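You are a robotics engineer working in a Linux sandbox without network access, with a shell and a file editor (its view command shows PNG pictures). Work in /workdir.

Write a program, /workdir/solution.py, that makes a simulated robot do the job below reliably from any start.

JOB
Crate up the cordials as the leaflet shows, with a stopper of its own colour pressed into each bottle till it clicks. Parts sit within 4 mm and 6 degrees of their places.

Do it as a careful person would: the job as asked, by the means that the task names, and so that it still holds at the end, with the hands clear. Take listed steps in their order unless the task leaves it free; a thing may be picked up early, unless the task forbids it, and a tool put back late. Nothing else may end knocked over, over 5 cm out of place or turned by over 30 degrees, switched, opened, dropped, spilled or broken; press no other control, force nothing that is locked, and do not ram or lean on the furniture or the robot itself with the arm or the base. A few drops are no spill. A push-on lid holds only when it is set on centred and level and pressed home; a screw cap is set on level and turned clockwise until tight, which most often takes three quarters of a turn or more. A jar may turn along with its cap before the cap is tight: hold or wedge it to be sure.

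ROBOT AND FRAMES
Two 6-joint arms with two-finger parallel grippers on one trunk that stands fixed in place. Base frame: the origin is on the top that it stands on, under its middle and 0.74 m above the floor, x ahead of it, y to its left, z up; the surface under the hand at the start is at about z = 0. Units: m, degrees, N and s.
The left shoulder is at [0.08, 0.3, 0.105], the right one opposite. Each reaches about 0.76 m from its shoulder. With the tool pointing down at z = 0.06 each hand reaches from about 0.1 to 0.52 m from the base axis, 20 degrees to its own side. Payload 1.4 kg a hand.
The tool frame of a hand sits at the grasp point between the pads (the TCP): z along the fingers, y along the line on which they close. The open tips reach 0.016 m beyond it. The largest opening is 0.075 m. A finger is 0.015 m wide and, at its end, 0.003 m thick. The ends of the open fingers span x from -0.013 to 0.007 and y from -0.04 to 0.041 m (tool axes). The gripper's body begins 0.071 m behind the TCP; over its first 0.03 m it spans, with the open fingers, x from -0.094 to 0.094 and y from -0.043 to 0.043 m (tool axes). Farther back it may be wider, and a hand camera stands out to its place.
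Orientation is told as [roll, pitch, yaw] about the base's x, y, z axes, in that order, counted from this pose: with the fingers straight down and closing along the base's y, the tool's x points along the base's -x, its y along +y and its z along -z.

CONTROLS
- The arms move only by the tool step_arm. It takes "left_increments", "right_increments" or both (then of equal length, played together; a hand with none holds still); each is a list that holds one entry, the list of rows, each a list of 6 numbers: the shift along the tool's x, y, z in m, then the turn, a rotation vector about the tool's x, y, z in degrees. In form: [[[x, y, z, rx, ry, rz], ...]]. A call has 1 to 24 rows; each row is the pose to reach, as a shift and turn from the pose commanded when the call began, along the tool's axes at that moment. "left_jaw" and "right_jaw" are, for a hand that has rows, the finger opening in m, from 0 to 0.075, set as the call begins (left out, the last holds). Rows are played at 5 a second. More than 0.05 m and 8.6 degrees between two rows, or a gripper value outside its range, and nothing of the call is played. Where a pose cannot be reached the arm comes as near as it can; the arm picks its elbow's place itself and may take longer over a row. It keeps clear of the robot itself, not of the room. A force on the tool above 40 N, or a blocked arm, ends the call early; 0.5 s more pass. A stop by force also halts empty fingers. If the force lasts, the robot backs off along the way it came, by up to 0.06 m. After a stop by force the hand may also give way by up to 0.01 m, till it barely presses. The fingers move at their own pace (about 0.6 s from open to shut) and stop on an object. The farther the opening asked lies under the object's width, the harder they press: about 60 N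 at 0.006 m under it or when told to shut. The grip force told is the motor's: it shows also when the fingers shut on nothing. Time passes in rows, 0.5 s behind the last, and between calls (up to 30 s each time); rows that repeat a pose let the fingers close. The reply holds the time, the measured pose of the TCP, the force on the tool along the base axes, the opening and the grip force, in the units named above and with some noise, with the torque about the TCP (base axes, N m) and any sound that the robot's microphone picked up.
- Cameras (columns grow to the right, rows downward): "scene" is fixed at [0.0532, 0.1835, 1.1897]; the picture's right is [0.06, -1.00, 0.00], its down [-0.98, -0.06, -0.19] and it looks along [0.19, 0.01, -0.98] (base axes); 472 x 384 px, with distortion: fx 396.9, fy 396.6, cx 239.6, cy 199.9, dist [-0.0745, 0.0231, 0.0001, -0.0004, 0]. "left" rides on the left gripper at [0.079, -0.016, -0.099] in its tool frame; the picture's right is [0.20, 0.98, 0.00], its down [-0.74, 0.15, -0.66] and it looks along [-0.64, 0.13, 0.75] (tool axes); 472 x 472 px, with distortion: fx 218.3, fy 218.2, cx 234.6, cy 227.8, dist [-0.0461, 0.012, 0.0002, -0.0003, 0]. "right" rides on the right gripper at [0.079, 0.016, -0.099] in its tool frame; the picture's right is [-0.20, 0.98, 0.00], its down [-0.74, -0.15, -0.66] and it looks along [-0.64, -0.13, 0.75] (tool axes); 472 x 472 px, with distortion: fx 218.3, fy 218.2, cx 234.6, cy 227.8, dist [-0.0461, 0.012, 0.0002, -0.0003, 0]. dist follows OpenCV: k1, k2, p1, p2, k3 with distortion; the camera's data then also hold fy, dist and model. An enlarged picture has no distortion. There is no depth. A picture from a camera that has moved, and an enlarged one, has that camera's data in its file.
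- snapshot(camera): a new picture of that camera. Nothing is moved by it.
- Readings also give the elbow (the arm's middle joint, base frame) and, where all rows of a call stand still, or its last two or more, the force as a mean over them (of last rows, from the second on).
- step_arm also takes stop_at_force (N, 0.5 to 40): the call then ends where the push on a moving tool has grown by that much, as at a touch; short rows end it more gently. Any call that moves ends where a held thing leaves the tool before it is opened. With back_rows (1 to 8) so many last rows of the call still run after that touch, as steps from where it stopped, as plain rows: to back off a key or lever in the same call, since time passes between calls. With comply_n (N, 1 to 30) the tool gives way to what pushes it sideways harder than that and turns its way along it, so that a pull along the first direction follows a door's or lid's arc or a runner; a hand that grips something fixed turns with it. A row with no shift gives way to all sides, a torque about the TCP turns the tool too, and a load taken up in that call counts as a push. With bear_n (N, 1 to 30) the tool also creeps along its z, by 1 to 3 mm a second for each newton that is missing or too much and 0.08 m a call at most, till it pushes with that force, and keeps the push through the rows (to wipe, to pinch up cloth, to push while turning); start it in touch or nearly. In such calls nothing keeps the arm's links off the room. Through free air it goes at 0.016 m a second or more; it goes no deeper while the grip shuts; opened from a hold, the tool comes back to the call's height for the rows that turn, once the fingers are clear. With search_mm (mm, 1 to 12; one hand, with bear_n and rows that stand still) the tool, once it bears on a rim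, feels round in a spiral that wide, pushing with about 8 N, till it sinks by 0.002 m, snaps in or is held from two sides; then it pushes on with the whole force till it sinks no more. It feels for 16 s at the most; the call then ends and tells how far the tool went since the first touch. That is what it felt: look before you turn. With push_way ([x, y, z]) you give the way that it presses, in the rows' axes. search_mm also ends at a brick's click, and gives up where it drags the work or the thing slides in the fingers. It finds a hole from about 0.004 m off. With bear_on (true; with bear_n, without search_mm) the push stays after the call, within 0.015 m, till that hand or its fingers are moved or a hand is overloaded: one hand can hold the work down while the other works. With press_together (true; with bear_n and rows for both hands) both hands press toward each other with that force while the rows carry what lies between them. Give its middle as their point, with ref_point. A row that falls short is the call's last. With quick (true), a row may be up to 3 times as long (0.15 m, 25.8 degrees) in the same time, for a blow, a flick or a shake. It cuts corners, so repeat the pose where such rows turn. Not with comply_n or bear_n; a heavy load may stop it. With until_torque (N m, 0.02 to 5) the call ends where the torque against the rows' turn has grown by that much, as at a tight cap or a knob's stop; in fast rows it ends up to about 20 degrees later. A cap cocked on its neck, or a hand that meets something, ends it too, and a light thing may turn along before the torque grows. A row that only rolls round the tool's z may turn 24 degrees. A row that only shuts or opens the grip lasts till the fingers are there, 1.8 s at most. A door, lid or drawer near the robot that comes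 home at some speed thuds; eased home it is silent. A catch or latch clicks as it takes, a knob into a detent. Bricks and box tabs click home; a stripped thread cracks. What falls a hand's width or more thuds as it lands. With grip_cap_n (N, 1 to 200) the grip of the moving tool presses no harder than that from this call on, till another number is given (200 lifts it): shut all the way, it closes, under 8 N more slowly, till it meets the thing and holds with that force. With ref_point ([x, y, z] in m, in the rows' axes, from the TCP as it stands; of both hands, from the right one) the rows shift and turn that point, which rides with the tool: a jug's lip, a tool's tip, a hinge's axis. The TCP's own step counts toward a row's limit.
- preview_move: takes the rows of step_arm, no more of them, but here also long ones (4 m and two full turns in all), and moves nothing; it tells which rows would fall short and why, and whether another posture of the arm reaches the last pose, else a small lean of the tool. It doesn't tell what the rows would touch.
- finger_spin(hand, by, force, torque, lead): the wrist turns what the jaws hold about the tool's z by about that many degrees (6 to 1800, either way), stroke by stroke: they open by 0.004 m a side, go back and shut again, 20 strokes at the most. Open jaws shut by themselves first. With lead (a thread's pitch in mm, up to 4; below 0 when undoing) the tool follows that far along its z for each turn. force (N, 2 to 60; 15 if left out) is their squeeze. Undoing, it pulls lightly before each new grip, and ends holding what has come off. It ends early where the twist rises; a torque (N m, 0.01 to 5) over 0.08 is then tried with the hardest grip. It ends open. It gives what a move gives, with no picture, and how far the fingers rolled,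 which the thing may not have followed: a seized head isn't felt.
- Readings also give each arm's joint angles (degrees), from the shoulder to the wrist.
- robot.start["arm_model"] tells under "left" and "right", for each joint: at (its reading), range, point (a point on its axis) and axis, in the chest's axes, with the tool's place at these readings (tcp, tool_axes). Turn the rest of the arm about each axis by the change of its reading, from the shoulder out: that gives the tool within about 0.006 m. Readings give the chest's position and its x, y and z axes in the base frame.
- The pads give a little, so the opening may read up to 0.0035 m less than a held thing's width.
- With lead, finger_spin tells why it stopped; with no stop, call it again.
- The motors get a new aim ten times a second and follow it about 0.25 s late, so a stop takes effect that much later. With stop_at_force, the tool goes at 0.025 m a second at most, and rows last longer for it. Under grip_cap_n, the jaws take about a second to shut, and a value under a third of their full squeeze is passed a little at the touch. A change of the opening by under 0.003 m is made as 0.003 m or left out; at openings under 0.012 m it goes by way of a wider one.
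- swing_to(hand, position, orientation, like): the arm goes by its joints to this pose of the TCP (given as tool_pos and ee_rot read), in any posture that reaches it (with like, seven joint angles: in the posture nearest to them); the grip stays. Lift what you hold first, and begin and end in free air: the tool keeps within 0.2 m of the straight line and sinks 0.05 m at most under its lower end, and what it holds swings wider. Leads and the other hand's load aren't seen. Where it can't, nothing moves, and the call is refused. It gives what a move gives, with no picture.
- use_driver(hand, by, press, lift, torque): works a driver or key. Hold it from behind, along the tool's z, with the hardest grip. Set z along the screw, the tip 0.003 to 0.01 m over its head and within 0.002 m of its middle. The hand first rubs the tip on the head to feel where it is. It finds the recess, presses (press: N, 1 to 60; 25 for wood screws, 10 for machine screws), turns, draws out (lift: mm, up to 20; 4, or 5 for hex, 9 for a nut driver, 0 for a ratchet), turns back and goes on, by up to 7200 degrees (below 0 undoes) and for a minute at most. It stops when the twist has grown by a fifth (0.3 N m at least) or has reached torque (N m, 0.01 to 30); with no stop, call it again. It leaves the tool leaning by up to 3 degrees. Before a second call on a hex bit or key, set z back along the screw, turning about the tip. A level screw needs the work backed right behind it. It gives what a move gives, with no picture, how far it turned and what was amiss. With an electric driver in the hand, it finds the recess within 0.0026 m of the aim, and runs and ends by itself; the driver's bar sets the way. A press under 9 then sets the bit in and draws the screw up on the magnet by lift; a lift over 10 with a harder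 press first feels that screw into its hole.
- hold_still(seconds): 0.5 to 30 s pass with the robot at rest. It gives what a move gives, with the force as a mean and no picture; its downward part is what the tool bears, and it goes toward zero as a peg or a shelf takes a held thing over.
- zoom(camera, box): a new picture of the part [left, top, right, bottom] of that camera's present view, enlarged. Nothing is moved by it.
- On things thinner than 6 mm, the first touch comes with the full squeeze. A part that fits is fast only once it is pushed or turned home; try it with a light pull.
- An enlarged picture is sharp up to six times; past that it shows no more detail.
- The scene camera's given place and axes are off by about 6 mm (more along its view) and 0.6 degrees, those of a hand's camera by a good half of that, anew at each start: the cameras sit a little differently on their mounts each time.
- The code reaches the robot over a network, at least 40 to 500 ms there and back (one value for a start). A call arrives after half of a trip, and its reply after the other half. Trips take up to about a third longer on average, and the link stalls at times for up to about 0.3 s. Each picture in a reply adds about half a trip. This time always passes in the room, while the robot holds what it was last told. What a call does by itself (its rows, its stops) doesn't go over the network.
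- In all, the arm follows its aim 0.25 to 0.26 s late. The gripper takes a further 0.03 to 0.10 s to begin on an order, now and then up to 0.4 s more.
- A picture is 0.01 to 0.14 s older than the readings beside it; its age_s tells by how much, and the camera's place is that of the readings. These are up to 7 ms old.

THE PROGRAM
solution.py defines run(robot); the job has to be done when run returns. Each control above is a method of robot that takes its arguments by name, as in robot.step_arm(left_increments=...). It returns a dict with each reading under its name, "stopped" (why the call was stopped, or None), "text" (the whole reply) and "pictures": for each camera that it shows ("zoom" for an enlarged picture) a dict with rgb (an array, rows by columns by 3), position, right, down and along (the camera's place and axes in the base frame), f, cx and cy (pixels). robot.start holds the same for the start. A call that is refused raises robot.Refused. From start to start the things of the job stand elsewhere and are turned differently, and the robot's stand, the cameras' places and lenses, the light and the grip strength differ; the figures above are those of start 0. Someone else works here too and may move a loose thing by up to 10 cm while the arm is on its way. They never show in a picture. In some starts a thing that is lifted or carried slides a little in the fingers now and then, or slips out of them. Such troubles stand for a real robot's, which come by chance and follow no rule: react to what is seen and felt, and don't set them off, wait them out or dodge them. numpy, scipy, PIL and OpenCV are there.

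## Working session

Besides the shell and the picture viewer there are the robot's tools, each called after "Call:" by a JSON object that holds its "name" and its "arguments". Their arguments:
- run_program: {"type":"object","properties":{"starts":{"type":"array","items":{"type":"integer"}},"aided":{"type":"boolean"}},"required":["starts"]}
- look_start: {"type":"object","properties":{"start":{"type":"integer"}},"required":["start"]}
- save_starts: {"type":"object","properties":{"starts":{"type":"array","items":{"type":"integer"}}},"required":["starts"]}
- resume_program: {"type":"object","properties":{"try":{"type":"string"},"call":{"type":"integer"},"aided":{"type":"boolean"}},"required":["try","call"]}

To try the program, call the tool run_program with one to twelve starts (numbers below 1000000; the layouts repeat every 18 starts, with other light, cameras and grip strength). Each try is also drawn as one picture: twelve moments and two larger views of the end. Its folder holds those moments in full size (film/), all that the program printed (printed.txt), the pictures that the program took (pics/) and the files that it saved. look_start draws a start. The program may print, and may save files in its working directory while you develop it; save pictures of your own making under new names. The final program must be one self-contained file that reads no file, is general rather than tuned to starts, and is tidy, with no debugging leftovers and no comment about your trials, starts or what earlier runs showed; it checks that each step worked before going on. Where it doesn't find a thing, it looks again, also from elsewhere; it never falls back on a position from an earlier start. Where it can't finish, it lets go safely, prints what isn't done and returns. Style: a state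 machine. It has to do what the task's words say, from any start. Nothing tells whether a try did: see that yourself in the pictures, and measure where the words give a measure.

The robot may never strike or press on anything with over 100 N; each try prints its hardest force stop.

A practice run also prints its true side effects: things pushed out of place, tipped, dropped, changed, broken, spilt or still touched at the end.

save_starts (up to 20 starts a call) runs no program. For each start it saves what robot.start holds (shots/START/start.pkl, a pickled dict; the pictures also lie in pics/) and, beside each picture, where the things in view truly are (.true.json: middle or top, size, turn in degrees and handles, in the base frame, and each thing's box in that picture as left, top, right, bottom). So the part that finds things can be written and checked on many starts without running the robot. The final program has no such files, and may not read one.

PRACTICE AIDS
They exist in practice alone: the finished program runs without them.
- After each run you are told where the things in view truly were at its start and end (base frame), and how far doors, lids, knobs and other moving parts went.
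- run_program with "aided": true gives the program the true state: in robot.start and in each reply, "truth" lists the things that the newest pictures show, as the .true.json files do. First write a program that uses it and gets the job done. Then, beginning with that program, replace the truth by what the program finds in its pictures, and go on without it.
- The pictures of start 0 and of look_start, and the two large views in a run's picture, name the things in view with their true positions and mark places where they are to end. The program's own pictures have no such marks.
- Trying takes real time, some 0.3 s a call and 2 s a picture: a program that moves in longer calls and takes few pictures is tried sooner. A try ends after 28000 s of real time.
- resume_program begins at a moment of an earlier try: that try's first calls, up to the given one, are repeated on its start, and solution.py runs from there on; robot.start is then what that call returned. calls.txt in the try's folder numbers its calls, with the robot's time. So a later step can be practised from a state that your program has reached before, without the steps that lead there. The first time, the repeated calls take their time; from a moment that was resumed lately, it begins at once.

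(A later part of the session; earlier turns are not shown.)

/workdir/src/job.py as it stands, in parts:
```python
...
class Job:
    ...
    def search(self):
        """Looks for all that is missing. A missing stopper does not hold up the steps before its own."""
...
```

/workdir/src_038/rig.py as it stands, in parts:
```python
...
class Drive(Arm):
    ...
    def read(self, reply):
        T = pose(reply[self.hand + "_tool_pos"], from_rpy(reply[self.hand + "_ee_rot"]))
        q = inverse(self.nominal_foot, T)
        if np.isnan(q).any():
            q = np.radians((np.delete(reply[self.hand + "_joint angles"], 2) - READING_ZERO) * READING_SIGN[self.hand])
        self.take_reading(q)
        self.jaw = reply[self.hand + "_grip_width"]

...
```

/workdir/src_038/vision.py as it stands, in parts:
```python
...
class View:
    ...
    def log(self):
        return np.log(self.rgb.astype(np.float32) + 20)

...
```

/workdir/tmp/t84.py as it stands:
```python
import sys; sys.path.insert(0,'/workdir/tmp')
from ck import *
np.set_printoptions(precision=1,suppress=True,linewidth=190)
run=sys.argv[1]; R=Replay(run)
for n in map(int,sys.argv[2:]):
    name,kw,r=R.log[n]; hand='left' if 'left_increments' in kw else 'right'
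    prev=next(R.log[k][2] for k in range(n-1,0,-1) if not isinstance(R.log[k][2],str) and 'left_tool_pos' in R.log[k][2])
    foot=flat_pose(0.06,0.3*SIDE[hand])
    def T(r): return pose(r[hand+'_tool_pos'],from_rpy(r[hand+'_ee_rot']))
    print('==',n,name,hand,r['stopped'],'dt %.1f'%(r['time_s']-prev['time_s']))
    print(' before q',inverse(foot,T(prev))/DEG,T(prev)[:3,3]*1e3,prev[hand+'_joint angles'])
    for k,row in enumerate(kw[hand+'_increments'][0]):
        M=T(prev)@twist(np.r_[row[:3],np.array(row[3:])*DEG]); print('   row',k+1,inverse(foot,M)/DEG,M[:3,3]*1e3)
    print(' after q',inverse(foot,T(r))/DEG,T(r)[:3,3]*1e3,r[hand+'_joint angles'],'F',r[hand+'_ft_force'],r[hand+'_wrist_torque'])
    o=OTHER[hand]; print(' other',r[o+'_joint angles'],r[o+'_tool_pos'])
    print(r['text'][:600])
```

View /workdir/runs/039_start228/film.png

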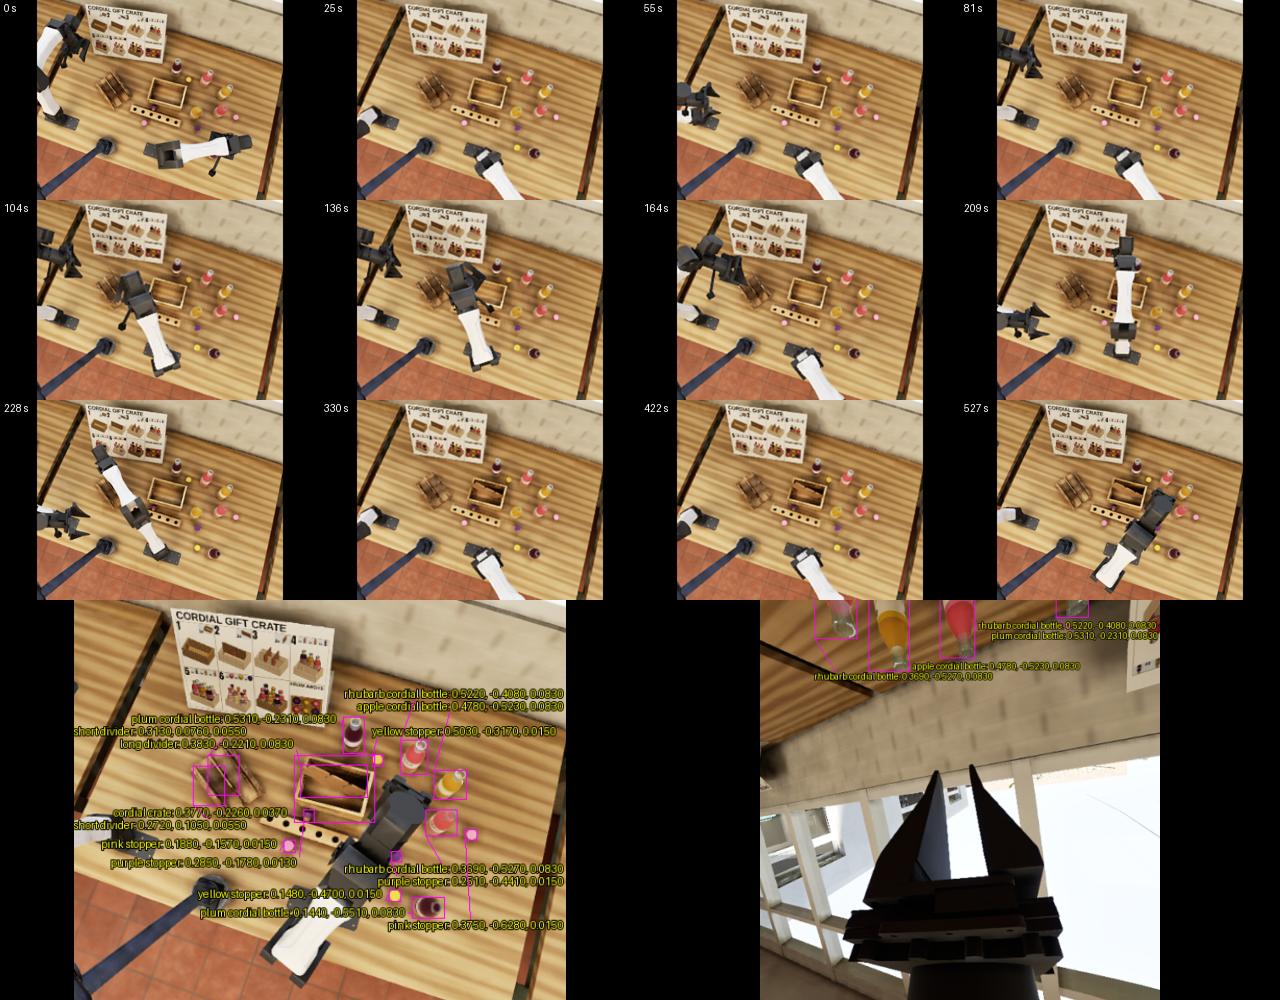

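```bash
cd /workdir && cat > tmp/t104.py <<'EOF'
import glob,re,collections
tot=collections.Counter(); runs=0
for d in sorted(glob.glob('runs/0*_start*')):
    try: L=open(d+'/log.txt').read().splitlines()
    except Exception: continue
    if not any('PREPARE' in l for l in L[:5]): continue
    runs+=1; leg=None; k=0; state=None
    for l in L:
        w=l.split()
        if len(w)<3: continue
        if w[2]=='APPROACH': leg=l
        if w[2]=='LIFT' and state=='GRASP': k+=1; tot['divider' if 'divider' in leg else 'bottle' if 'bottle' in leg else 'stopper']+=1
        if w[2] in 'GRASP LIFT CARRY ALIGN LOWER PRESS RELEASE RECOVER STAND'.split(): state=w[2]
        if 'held thing left' in l or 'has slipped' in l: print(d[5:],w[0],w[1],'leg',k,state,re.sub(r'\s+',' ',leg)[leg.find('APPROACH')+7:][:84],'|',re.search(r'row \d+|$',l).group(0))
print(runs,tot)
EOF
./py tmp/t104.py; ./py tmp/t84.py 039_start228 105 106 | cut -c1-200 | head -50
```

```text
019_start36 430 782s leg 8 LIFT  apple bottle [275.8 -1.3 82.5] left lean 36 [ 0. 0. 153.] price 1.0 to [410. 303. 7 | row 9
019_start53 247 514s leg 4 LIFT  rhubarb bottle [316.7 -95.6 82.6] right lean 52 [ 0. 0. 153.] price 1.5 to [ 593.5  | row 13
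021_start59 484 831s leg 9 LIFT  plum bottle [ 473.4 -308.4 82.5] right lean 52 [ 0. 0. 153.] price 4.0 to [357.6 16 | row 9
021_start61 458 824s leg 8 LIFT  apple bottle [118.8 -66. 82.4] left lean 36 [ 0. 0. 153.] price 0.8 to [385.7 224.9 | row 11
022_start72 252 521s leg 4 LIFT  plum bottle [ 195.7 -168.4 82.4] left lean 36 [ 0. 0. 153.] price 0.6 to [423.9 215 | row 13
025_start87 365 708s leg 7 LIFT  rhubarb bottle [ 288.6 -488.4 82.4] right lean 36 [ 0. 0. 153.] price 0.6 to [314.1 | row 8
029_start96 356 814s leg 7 CARRY  plum bottle [525.7 163.6 82.3] left lean 36 [ 0. 0. 153.] price 0.6 to [375.7 153.3 | row 5
032_start100 266 534s leg 5 LIFT  apple bottle [ 195.1 -205.8 82.4] left lean 36 [ 0. 0. 153.] price 0.6 to [395. 19. | row 9
032_start101 429 884s leg 8 CARRY  apple bottle [ 343.5 -100.4 82.3] left lean 36 [ 0. 0. 153.] price 1.0 to [395.7 14 | row 6
032_start103 522 1187s leg 9 LIFT H plum bottle [ 612.2 -272.8 82.8] right lean 44 [ 0. 0. 153.] price 2.5 to [336.5 - | row 9
038_start225 222 470s leg 4 CARRY  rhubarb bottle [109.5 -14.7 82.5] left lean 28 [ 0. 0. 153.] price 0.6 to [396.8 14 | row 8
039_start228 106 238s leg 1 CARRY long divider [354.1 50.8 55.6] right lean 28 [58. 0. 66.] price 5.0 to [ 379.5 -226. | row 11
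039_start232 300 617s leg 5 LIFT  apple bottle [ 162.6 -183.3 82.6] right lean 36 [ 0. 0. 153.] price 0.8 to [ 398.7  | row 13
126 Counter({'bottle': 655, 'stopper': 625, 'divider': 321})
== 105 step_arm right None dt 6.6
 before q [ 46.7  45.4 -40.4 -26.3   5.7   7.7] [397.9  74.   89.8] [46.7, 45.4, 0.0, 49.5, 63.8, 84.3, -7.6]
   row 1 [ 46.3  43.1 -37.5 -27.5   6.2   8.5] [396.7  69.1  94.6]
   row 2 [ 45.6  41.7 -36.5 -27.    6.9   9.6] [396.3  62.2 101.1]
   row 3 [ 44.7  39.7 -35.1 -26.4   8.   11.1] [395.6  53.  109.5]
   row 4 [ 43.8  37.8 -33.7 -25.8   9.   12.7] [394.4  43.8 117.8]
   row 5 [ 42.9  35.8 -32.3 -25.2  10.1  14.2] [393.   34.6 125.8]
   row 6 [ 42.   33.9 -31.  -24.5  11.1  15.8] [391.1  25.4 133.6]
   row 7 [ 41.1  31.9 -29.6 -23.9  12.2  17.3] [389.   16.2 141.1]
   row 8 [ 40.2  30.  -28.2 -23.3  13.2  18.8] [386.5   7.1 148.5]
   row 9 [ 39.2  28.  -26.8 -22.6  14.2  20.4] [383.7  -1.9 155.5]
   row 10 [ 38.3  26.1 -25.4 -22.   15.3  21.9] [380.5 -10.8 162.3]
   row 11 [ 37.4  24.1 -24.  -21.4  16.3  23.5] [377.1 -19.7 168.9]
   row 12 [ 36.5  22.2 -22.7 -20.8  17.4  25. ] [373.3 -28.4 175.1]
   row 13 [ 35.6  20.2 -21.3 -20.1  18.4  26.5] [369.2 -37.  181.2]
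   row 14 [ 34.7  18.3 -19.9 -19.5  19.5  28.1] [364.8 -45.4 186.9]
   row 15 [ 33.8  16.3 -18.5 -18.9  20.5  29.6] [360.2 -53.7 192.4]
   row 16 [ 32.8  14.4 -17.1 -18.3  21.5  31.2] [355.3 -61.8 197.6]
   row 17 [ 31.9  12.4 -15.7 -17.6  22.6  32.7] [350.1 -69.8 202.6]
   row 18 [ 31.   10.5 -14.3 -17.   23.6  34.3] [344.7 -77.5 207.3]
   row 19 [ 30.1   8.5 -12.9 -16.4  24.7  35.8] [339.1 -85.  211.7]
   row 20 [ 29.2   6.6 -11.6 -15.8  25.7  37.4] [333.2 -92.3 215.8]
   row 21 [ 28.5   5.2 -10.6 -15.3  26.5  38.5] [328.9 -97.3 218.5]
   row 22 [ 28.    6.6 -11.7 -15.   26.6  39.8] [335.  -97.5 216.3]
   row 23 [ 28.    6.6 -11.7 -14.9  26.6  39.9] [335.1 -97.8 216.1]
   row 24 [ 26.4   7.8 -11.9 -13.7  27.2  44.3] [ 341.3 -106.2  209.2]
 after q [ 26.4   8.  -13.7 -13.1  26.9  43.8] [ 343.8 -105.2  216.6] [26.4, 8.1, 0.0, 76.3, 76.9, 63.2, -43.8] F [-2.1, -0.1, -0.2] [-0.04, -0.04, -0.07]
 other [91.4, -43.4, 0.0, 116.7, 44.2, 107.9, 23.4] [0.0885, 0.0513, 0.2791]
time_s: 234.2
left_tool_pos: [0.0885, 0.0513, 0.2791]
left_ee_rot: [-26.8, -60.5, -41.2]
left_ft_force: [0.6, -1.0, 1.2]
left_wrist_torque: [0.05, 0.04, -0.05]
left_grip_width: 0.0749
left_grasp_force: 0.0
left_joint angles: [91.4, -43.4, 0.0, 116.7, 44.2, 107.9, 23.4]
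left_elbow: [0.0639, 0.4609, 0.297]
right_tool_pos: [0.3438, -0.1052, 0.2166]
right_ee_rot: [5.8, -31.9, 73.1]
right_ft_force: [-2.1, -0.1, -0.2]
right_wrist_torque: [-0.04, -0.04, -0.07]
right_grip_width: 0.003
right_grasp_force: 51.5
right_joint angles: [26.4, 8.1, 0.0, 76.3, 76.9, 63.2, -43.8]
right_elbow: [0.111, -0.2752, 0.
== 106 step_arm right stopped in row 11 (right hand): the held thing left the tool; the commanded pose is now the measured one dt 3.3
 before q [ 26.4   8.  -13.7 -13.1  26.9  43.8] [ 343.8 -105.2  216.6] [26.4, 8.1, 0.0, 76.3, 76.9, 63.2, -43.8]
   row 1 [ 24.8   9.3 -13.9 -11.9  27.4  48.3] [ 349.8 -113.9  209.7]
   row 2 [ 23.1  10.6 -14.1 -10.6  28.   52.8] [ 355.5 -122.6  203. ]
   row 3 [ 21.4  11.8 -14.3  -9.3  28.6  57.3] [ 360.9 -131.3  196.4]
```

```bash
cd /workdir; ls; wc -l src/*.py; ls runs | tail -15
```

```text
build.py
dev.py
lg
log.txt
mont.py
pics
py
runs
shots
solution.py
src
src_019
src_021
src_022
src_025
src_027
src_029
src_030
src_036
src_038
start0
tmp
   228 src/belief.py
   140 src/geom.py
   490 src/job.py
   114 src/kin.py
    33 src/kin0.py
    17 src/lab.py
   363 src/look.py
   211 src/plan.py
   251 src/rig.py
   307 src/shapes.py
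   143 src/space.py
   405 src/survey.py
   219 src/vision.py
  2921 total
038_start222
038_start223
038_start225
039_start226
039_start228
039_start230
039_start231
039_start232
039_start233
039_start235
039_start236
039_start237
039_start239
039_start242
039_start254
```

```bash
cd /workdir; cat src/job.py
```

```text
from plan import *

# ---------------------------------------------------------------- the job


class Place(Spot):
    """Where a part belongs, and the part once it is there."""

    def __init__(self, kind, flavour, local, bearer, entries):
        super().__init__(local, bearer, entries)
        self.kind, self.flavour, self.thing, self.reseats = kind, flavour, None, 0
        self.name = f"{flavour} {kind}" if flavour else kind

    def seats(self, thing):
        """Whether a thing is seen to sit in this place."""
        T, leeway = inv(self.pose) @ thing.pose, 1 + 0.3 * self.reseats
        shift = apply(T, UP * thing.shape.height / 2) - UP * thing.shape.height / 2
        aside = 0.003 if self.kind == "bottle" else 0.004
        return norm(shift[:2]) < aside * leeway and shift[2] < 0.003 * leeway and tilt_of(T) < 5 * DEG


class Job:
    """The state machine: each state does one step, checks it, and returns the next state.

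    prepare > search > choose > approach > reach > grasp > lift > carry > align > lower > (stand or press) > release >
    verify, and on with choose till inspect > report. The crate goes grasp > draw > release. A trouble leads to
    recover, and too many in a row lead to give_up.
    """
    MOST_TROUBLES, MOST_LEGS = 9, 80
    MOST_PUSH = {"long divider": 9, "short divider": 9, "bottle": 5, "stopper": 5}
    SNAP_PUSHES = (20, 28, 36, 44, 52)

    def __init__(self, robot):
        self.rig = Rig(robot)
        self.survey, self.pilot = Survey(self.rig), Pilot(self.rig)
        self.lookout = Lookout(self.rig, self.pilot, self.survey)
        self.crate, self.crate_home = self.survey.crate, None
        self.stages, self.leg, self.legs, self.troubles = [], None, 0, 0

    def run(self):
        state = self.prepare
        while state:
            try:
                state = state()
            except (Trouble, ValueError, IndexError) as trouble:
                print(f"Trouble: {trouble}.")
                self.troubles += 1
                if self.troubles < self.MOST_TROUBLES:
                    state = self.recover
                else:
                    state = self.give_up if self.troubles < self.MOST_TROUBLES + 3 else self.report

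    # -- getting to know the table

    def prepare(self):
        for arm in self.rig.arms.values():
            self.pilot.rise(arm)
        return self.search

    def search(self):
        """Looks for all that is missing. A missing stopper does not hold up the steps before its own."""
        self.lookout.hunt()
        if self.crate.found and not self.stages:
            self.stages = self.lay_out()
        missing = [thing.name for thing in self.survey.missing() if thing.kind != "stopper"]
        if missing:
            raise Trouble("not found: " + ", ".join(missing))
        if self.leg and self.leg.arm.load:
            self.aim_leg()
            self.post_other_arm(self.leg.arm.joints)
            return self.carry
        return self.choose

    def lay_out(self):
        """The places in the leaflet's order. The row that is farther from the nearer arm is the back row."""
        crate = self.crate
        foot = min((arm.foot.value[:3, 3] for arm in self.rig.arms.values()), key=lambda p: norm(p - crate.middle))
        far_x, far_y = np.where(apply(inv(crate.pose), foot)[:2] > 0, -1, 1)
        wall, slot = Crate.height - Crate.floor, Divider.height - Divider.slot_end
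        stages = [[Place("long divider", None, pose(UP * Crate.floor), crate, (wall,))],
                  [Place("short divider", None, flat_pose(side * Crate.row, 0, np.pi / 2, Crate.floor), crate,
                         (Divider.height, wall, slot)) for side in (far_x, -far_x)]]
        for row in (far_y, -far_y):
            stages.append([Place("bottle", ("apple", "rhubarb", "plum")[k * row],
                                 pose((k * Crate.pitch, row * Crate.row, Crate.floor)), crate, (Divider.height, wall))
                           for k in (far_x, 0, -far_x)])
        return stages + [[Place("stopper", cell.flavour, pose(UP * 0.1505), None, (Stopper.plug,))
                          for cell in stages[2] + stages[3]]]

    def places(self):
        return [place for stage in self.stages for place in stage]

    # -- choosing the next move

    def candidates(self, place):
        """The parts that may go into a place: one that is there already, else all of its kind that are left."""
        used = [other.thing for other in self.places()]
        things = [thing for thing in self.rig.known() if thing.name == place.name and thing not in used]
        return [thing for thing in things if norm((thing.pose - place.pose)[:3, 3]) < 0.025] or things

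    def best_legs(self, place):
        """Legs for this place and for the next one of its kind, with the parts shared out in the cheapest way."""
        alike = [other for other in self.places() if other.name == place.name and not other.thing]
        places = sorted(alike, key=lambda other: other is not place)
        planners = [Planner(self.rig, thing) for thing in self.candidates(place)]
        legs = [[planner.first_leg(goal) for goal in places[:len(planners)]] for planner in planners]
        choices = [[row[0]] + other[1:] for row, other in zip(legs, legs[::-1])]
        return min(choices, key=lambda choice: (choice[0] is None, sum(map(price_of, choice))), default=[None])

    def packed_bottles(self):
        """Stand-ins for the bottles as they will be in the crate."""
        return [(Bottle(cell.flavour), cell.pose) for cell in self.stages[2] + self.stages[3]]

    def hemmed_stoppers(self):
        """The stoppers beside the crate, with the price of taking each now and once the bottles are in."""
        for stopper in self.survey.stoppers:
            if stopper.known and stopper.bearer is None and norm(stopper.middle - self.crate.middle) < 0.2:
                planners = Planner(self.rig, stopper), Planner(self.rig, stopper, self.packed_bottles())
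                yield stopper, *(min(planner.table(spot_of(stopper)).min(), NO_WAY) for planner in planners)

    def rescue_leg(self):
        """A leg that takes a stopper out into the open, before the bottles would bar the way to it."""
        for stopper, now, later in self.hemmed_stoppers():
            if later > now + 4:
                planner, packed = Planner(self.rig, stopper), Planner(self.rig, stopper, self.packed_bottles())
                spots = planner.free_spots(12, stopper.shape.halts(1))
                spots.sort(key=lambda spot: spot.price + packed.table(spot).min() + planner.table(spot).min())
                return next(filter(None, map(planner.first_leg, spots[:3])), None)
        return None

    def crate_leg(self):
        """A short pull on the crate that brings the dividers' places and the stoppers within easy reach."""
        crate, now = self.crate, self.crate.pose
        home = now if self.crate_home is None else self.crate_home
        places = {place.name: place for place in self.stages[0] + self.stages[1] if not place.thing}.values()

        def price(T):
            crate.place.value = T
            prices = [price_of(leg) for place in places for leg in self.best_legs(place)]
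            prices += [min(early + 4, later) for _, early, later in self.hemmed_stoppers()]
            crate.place.value = now
            return sum(max(price - 3, 0) for price in prices)

        least, best, planner = price(now) - 2.5, None, Planner(self.rig, crate)
        shifts = np.r_[np.zeros((1, 3)), circle(0.037, 0, np.radians([180, 135, -135, 90, -90, 0])),
                       circle(0.024, 0, np.radians([0, 90, 180, 270]))]
        turns = turn(2, np.radians([0, 12, -12, 23, -23]))
        for T in [pose(shift) @ home @ turned for turned in turns for shift in shifts]:
            way = [now @ twist(untwist(inv(now) @ T) * share) for share in (0.35, 0.7, 1)]
            if least > 0 and min(map(planner.room, way)) > min(0.012, planner.room(now) - 0.002):
                cost = price(T)
                leg = planner.first_leg(Spot(T)) if cost < least else None
                if leg and cost + max(leg.price - 4, 0) < least:
                    least, best = cost + max(leg.price - 4, 0) - 0.3, leg
        return best

    def choose(self):
        """Plans the next leg of the first stage that is not complete."""
        for cell, mouth in zip(self.stages[2] + self.stages[3], self.stages[4]):
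            mouth.bearer = cell.thing
        wanting = next(filter(None, ([place for place in stage if not place.thing] for stage in self.stages)), None)
        if self.leg and self.leg.failures:
            self.leg.thing.failed_ways.append((self.leg.arm, self.leg.hold))
        self.leg, self.legs = None, self.legs + 1
        if not wanting:
            return self.inspect
        if self.legs > self.MOST_LEGS:
            return self.give_up
        if "divider" in wanting[0].kind:
            self.leg = self.crate_leg()
        if wanting[0].kind != "stopper":
            self.leg = self.leg or self.rescue_leg()
        for place in sorted(wanting, key=lambda place: place.reseats * place.in_neck):
            self.leg = self.leg or self.best_legs(place)[0]
        if not self.leg:
            for thing in self.candidates(wanting[0]):
                if thing.bearer is None:
                    self.survey.lose(thing)
            raise Trouble(f"no way is found to bring the {wanting[0].name} to its place")
        return self.approach

    # -- taking a thing

    def taking_pose(self, height=0.0):
        """The tool's pose with the fingers round the thing, or so high above that."""
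        return lifted(self.leg.thing.pose @ self.leg.taking @ self.leg.hold.tool, height)

    def setting_pose(self, height=0.0):
        """The tool's pose with the thing at its target, or so high above that."""
        leg = self.leg
        tool = inv(leg.thing.place.value) if leg.arm.load else leg.hold.tool
        return lifted(leg.target.pose @ leg.setting @ leg.slant @ tool, height)

    def target_points(self):
        """The corners of a box about the place where the held thing enters its target."""
        target, span = self.leg.target, np.array([-1, 1]) * (0.02 if self.leg.thing.kind == "stopper" else 0.04)
        return apply(target.pose, corners(span, span, target.rise + span / 2))

    def post_other_arm(self, *postures):
        """Has the other arm watch the target, clear of these postures and of the way on from the last of them."""
        leg, arm = self.leg, self.leg.arm
        goal = arm.posture_for(self.setting_pose(leg.target.rise))
        busy = np.r_[postures, np.linspace(postures[-1], goal, 5)]
        face = leg.target.pose[:3, 1] * ("divider" in leg.thing.kind)
        self.lookout.stand_by(self.rig.other(arm), busy, self.target_points(), sample_points(leg.thing), face)

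    def approach(self):
        """Brings the hand over the thing, and looks on the way whether anything has been moved."""
        leg, arm = self.leg, self.leg.arm
        hover = arm.posture_for(self.taking_pose(HOVER))
        over = self.pilot.overhead(arm, hover)
        self.post_other_arm(arm.joints, over, hover)
        self.pilot.fly(arm, over, leg.hold.opening)
        if not self.lookout.all_in_place(("scene", arm.hand)):
            return self.search
        if self.has_moved():
            return self.choose
        self.pilot.go(arm, hover)
        return self.reach

    def has_moved(self):
        """Whether the thing is no longer as the leg was planned for."""
        change = untwist(inv(self.leg.planned) @ self.leg.thing.pose)
        return norm(change[:3]) > 0.012 or norm(change[3:]) > 12 * DEG

    def reach(self):
        """From just above the thing, makes sure of it and puts the fingers round it."""
        arm, thing = self.leg.arm, self.leg.thing
        if sum(self.lookout.look([thing], (arm.hand, "scene"), thorough=True)[thing]) <= 0:
            self.survey.lose(thing.root)
            raise Trouble(f"the {thing.name} is not where it was")
        if self.has_moved():
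            return self.choose
        arm.settle(self.taking_pose(HOVER), tolerance=0.002)
        arm.glide(self.taking_pose(), 0.008)
        verdicts = self.lookout.look([thing], (arm.hand,), strict=not self.leg.source.in_neck)[thing]
        if sum(verdicts) < 0 or arm.distance_to(self.taking_pose()) > 0.015:
            raise Trouble(f"the {thing.name} is not between the fingers")
        arm.settle(self.taking_pose(), tolerance=0.001)
        if arm.distance_to(self.taking_pose()) > 0.006:
            raise Trouble(f"the fingers do not get round the {thing.name}")
        return self.grasp

    def grasp(self):
        """Shuts the fingers, and checks the grip by their opening."""
        leg, arm, thing, hold = self.leg, self.leg.arm, self.leg.thing, self.leg.hold
        pads = pose(apply(inv(hold.tool), hold.point))
        off = untwist(inv(arm.pose @ pads) @ self.taking_pose() @ pads) * [1, 0, 1, 0, 1, 0]
        arm.grip(0.0)
        if abs(arm.jaw - hold.width + 0.001) > min(0.005, 0.45 * hold.width):
            raise Trouble(f"the fingers did not close on the {thing.name}")
        thing.put(arm.pose @ pads @ twist(off) @ inv(pads) @ inv(hold.tool),
                  spread([0.0015, 0.0003, 0.0015], np.radians([0.7, 2, 0.7])), arm, arm.pose @ pads)
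        arm.load, arm.held_width, self.rig.heard = thing, arm.jaw, ""
        set_in = leg.source.in_neck and leg.source.bearer is leg.target.bearer and leg.target.reseats < 2
        if set_in and tilt_of(thing.pose) < 10 * DEG:
            leg.setting = turn(2, yaw_of(inv(leg.target.pose) @ thing.pose))
            return self.lower
        return self.draw if thing is self.crate else self.lift

    def draw(self):
        """Draws the crate over the table."""
        arm, rim = self.leg.arm, apply(self.crate.place.value, corners((-0.09, 0.09), (0,), (Crate.height,)))
        if self.crate_home is None:
            self.crate_home = self.leg.source.pose
        for _ in range(3):
            arm.glide(self.setting_pose(), 0.006)
            self.lookout.look([self.crate], (arm.hand, "scene"))
            if norm(arm.miss(self.setting_pose(), rim)).max() < 0.004:
                break
        self.leg.target = Spot(flat_pose(*self.crate.pose[:2, 3], yaw_of(self.crate.pose)))
        return self.release

    def lift(self):
        """Lifts the held thing clear of the spot that it is at, and checks how it is held."""
        leg, arm, thing = self.leg, self.leg.arm, self.leg.thing
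        spot = min((leg.source, leg.target), key=lambda spot: norm((spot.pose - thing.pose)[:2, 3]))
        lack = (spot.pose - thing.pose)[2, 3] + spot.rise + 0.006
        arm.glide(lifted(arm.pose, np.clip(lack, 0.002, 0.1)), 0.008, push=0, learn=0)
        verdicts = self.lookout.look([thing], CAMERAS if leg.failures else (arm.hand, "scene"), strict=True)[thing]
        if sum(verdicts) < 0 and not leg.retreats:
            raise Trouble(f"the {thing.name} is not seen in the fingers")
        if thing.kind == "bottle" and spot is leg.source and leg.slide > 0.008:
            print(f"The {thing.name} has slid in the fingers and is taken anew.")
            leg.target, leg.setting, leg.slant = leg.source, leg.taking, np.eye(4)
            return self.lower
        return self.carry if self.lookout.all_in_place(("scene",)) and self.crate.found else self.search

    # -- setting a thing down

    def aim_leg(self):
        """Aims the held thing at its target or, where that has proved too hard, at any spot that takes it."""
        leg, planner = self.leg, Planner(self.rig, self.leg.thing)
        if not leg.retreats and planner.redirect(leg, [leg.target]):
            return
        leg.failures, halts = max(leg.failures, leg.MOST_FAILURES), leg.thing.shape.halts()
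        if planner.redirect(leg, [leg.source] * (not leg.source.in_neck) + planner.free_spots(24, halts)):
            return
        if not (halts and planner.redirect(leg, planner.free_spots(24, [planner.hanging()]))):
            raise Trouble(f"the {leg.thing.name} can't be set down as it is held")

    def carry(self):
        """Brings the held thing over its target. After a failure the other arm first makes room anew."""
        leg, arm = self.leg, self.leg.arm
        self.aim_leg()
        if leg.failures:
            self.post_other_arm(arm.joints)
        postures = self.pilot.space(arm).solve(self.setting_pose(leg.target.rise + np.array([0.012, 0.006, 0])))
        self.pilot.go(arm, postures[np.isnan(postures[:, 0]).argmin()])
        return self.align

    def key_points(self):
        """The points of the held thing that have to be in line, in the tool's frame."""
        half = getattr(self.leg.thing.shape, "half", 0.0)
        return apply(self.leg.thing.place.value, [(-half, 0, 0), (half, 0, 0)])

    def height(self):
        """How far the held thing is above its target."""
        return self.leg.arm.miss(self.setting_pose(), self.key_points())[:, 2].mean()

    def measure(self):
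        """Looks at the held thing and at what bears its target with all cameras, and returns the verdicts."""
        leg, hand, bearer = self.leg, self.leg.arm.hand, self.leg.target.bearer
        things, X = [leg.thing] + [bearer] * bool(bearer), np.r_[sample_points(leg.thing), self.target_points()]
        return self.lookout.look(things, (hand, OTHER[hand], "scene"), X, strict=True)

    def align(self):
        """Measures the held thing against its target, and corrects till it is right above it."""
        leg, arm, bearer = self.leg, self.leg.arm, self.leg.target.bearer
        if not self.lookout.all_in_place(("scene",) if bearer else ("scene", arm.hand)):
            return self.search
        for _ in range(4):
            verdicts = self.measure()
            if sum(verdicts[leg.thing]) < 0:
                if leg.retreats:
                    break
                raise Trouble(f"the {leg.thing.name} is not seen in the fingers")
            if bearer and sum(verdicts[bearer]) + sum(verdicts[bearer.root]) < 0:
                self.survey.lose(bearer.root)
                return self.search
            miss = arm.miss(self.setting_pose(leg.target.rise), self.key_points())
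            if norm(miss[:, :2]).max() > 0.025:
                raise Trouble(f"the {leg.thing.name} is far off its target")
            arm.settle(self.setting_pose(leg.target.rise), self.key_points())
            if norm(miss).max() < 0.003:
                break
        return self.lower

    def lower(self):
        """Lowers the held thing step by step. Where it is held up, it is by turns pushed a little and aimed anew."""
        leg, arm, entries = self.leg, self.leg.arm, (*self.leg.target.entries, 0.0, -1.0)
        wanted = lowest = self.height()
        tries, aside, stride = 0, np.eye(4), 0.024
        for _ in range(50):
            height, off = self.height(), norm(arm.miss(aside @ self.setting_pose(), self.key_points())[:, :2].mean(0))
            lowest, tries = (height, 0) if height < lowest - 0.005 else (lowest, tries)
            if tries > 6 or height < -0.008:
                break
            if leg.thing.kind == "bottle" and leg.target.bearer and height < 0.015:
                return self.stand
            if height - wanted < 0.005:  # it follows: go on, in short steps past each entry
                wanted = min(wanted, height + 0.002)
                entry = max(entry for entry in entries if entry - 0.004 < max(wanted, height))
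                wanted = max(wanted - stride, min(entry + 0.003, wanted - 0.005)) if entry >= 0 else wanted - 0.005
                arm.glide(aside @ self.setting_pose(wanted), 0.006, learn=0.5 * (wanted > entries[0]), push=0)
            elif height < (0.03 if leg.retreats and not leg.target.bearer else 0.007):  # it has landed
                arm.glide(self.setting_pose(height - 0.002), learn=0, push=5)
                return self.press if leg.target.in_neck and leg.finishes else self.release
            elif arm.push == 0 and off < 0.0025:  # it is held up though in line
                wanted, push = height - 0.007, min(1 + 1.5 * tries, self.MOST_PUSH[leg.thing.kind])
                arm.glide(aside @ self.setting_pose(wanted), 0.006, learn=0, push=push)
            else:  # it may have tipped in the fingers: ease off, look, and level it at its higher end
                tries, stride = tries + 1, 0.01
                aside = pose(circle(0.002 * (tries > 1), 0, np.array([2.4 * tries]))[0])
                arm.glide(aside @ self.setting_pose(height + 0.005), learn=0, push=0)
                self.measure()
                top = arm.miss(self.setting_pose(), self.key_points())[:, 2].max()
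                arm.settle(aside @ self.setting_pose(max(top, height + 0.005)), self.key_points(), 0.001)
                wanted = self.height()
        raise Trouble(f"the {leg.thing.name} does not go into its place")

    def stand(self):
        """Stands a bottle in its cell. The arm is eased just as the floor takes the weight, lest it spring aside."""
        arm = self.leg.arm
        arm.settle(self.setting_pose(0.007), self.key_points())
        arm.glide(self.setting_pose(), 0.004, learn=0, push=0)
        arm.glide(self.setting_pose(), learn=0, push=5)
        return self.release

    def press(self):
        """Presses a stopper harder and harder till it snaps in."""
        arm = self.leg.arm
        try:
            for push in self.SNAP_PUSHES:
                if not self.rig.heard:
                    arm.pulse(self.setting_pose(self.height()), push)
        except Trouble:
            if arm.lost_load:
                raise
        return self.release

    def release(self):
        leg, arm, thing = self.leg, self.leg.arm, self.leg.thing
        arm.let_go(leg.hold.opening)
        thing.bearer = leg.target.bearer
        self.survey.suppose(thing, leg.target.pose @ leg.setting, 0.6)
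        arm.glide(lifted(arm.pose, HOVER), 0.01, learn=0)
        return self.verify

    def verify(self):
        """Checks that the thing sits in its place; for a stopper, that it has clicked."""
        arm, thing, target = self.leg.arm, self.leg.thing, self.leg.target
        if sum(self.lookout.look([thing], (arm.hand, OTHER[arm.hand], "scene"), thorough=True)[thing]) < 0:
            self.survey.lose(thing)
            raise Trouble(f"the {thing.name} is not seen where it was set down")
        if isinstance(target, Place) and self.leg.finishes:
            if not (self.rig.heard if target.in_neck else target.seats(thing)):
                target.reseats += 1
                raise Trouble(f"the {thing.name} " + ("did not click" if target.in_neck else "does not sit right"))
            thing.seat(target.local[2, 3])
            target.thing, self.troubles = thing, 0
        return self.choose

    # -- when a step has failed

    def recover(self):
        """Goes on with what is still held, else frees the hand."""
        leg = self.leg
        if leg is None:
            return self.search
        arm, leg.failures = leg.arm, leg.failures + 1
        if arm.load and not arm.lost_load and arm.load is not self.crate:
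            return self.lift
        dropped = arm.load
        if dropped:
            self.survey.lose(dropped)
        arm.let_go(max(leg.hold.opening, arm.jaw))
        self.pilot.climb(arm)
        if dropped:
            return self.trace
        return self.search if self.survey.missing() else self.choose

    def trace(self):
        """Looks whether what has slipped out came down on the leg's target or source."""
        leg, thing = self.leg, self.leg.thing
        for spot, turned in ((leg.target, leg.setting), (leg.source, leg.taking)):
            if spot.bearer:
                thing.bearer = spot.bearer
                self.survey.suppose(thing, spot.pose @ turned, 1)
                if sum(self.lookout.look([thing], CAMERAS)[thing]) > 0:
                    return self.choose
                thing.bearer, thing.found = None, False
        return self.search

    # -- the end

    def withdraw(self):
        for arm in self.rig.arms.values():
            self.pilot.fly(arm, self.pilot.parked(arm, 15 * DEG))

    def inspect(self):
        """Takes the hands away and looks the crate over."""
        self.withdraw()
        verdicts = self.lookout.look([place.thing for place in self.places()], CAMERAS)
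        for place in self.places():
            if sum(verdicts[place.thing]) < 0:
                place.thing = None
        return self.report

    def give_up(self):
        """Sets down what is held right where it is, and takes the hands away."""
        for arm in self.rig.arms.values():
            wanted = arm.pose
            while arm.load and not arm.lost_load and (arm.pose - wanted)[2, 3] < 0.007:
                wanted = lifted(wanted, -0.005)
                arm.glide(wanted, learn=0, push=0)
            if arm.load:
                self.survey.lose(arm.load)
                arm.let_go(self.leg.hold.opening)
                self.pilot.rise(arm)
        self.withdraw()
        return self.report

    def report(self):
        undone = [place.name for place in self.places() if not place.thing] if self.stages else ["everything"]
        print(f"Not done: {', '.join(undone)}." if undone else "The crate is packed and all bottles are stoppered.")


def run(robot):
    Job(robot).run()
```

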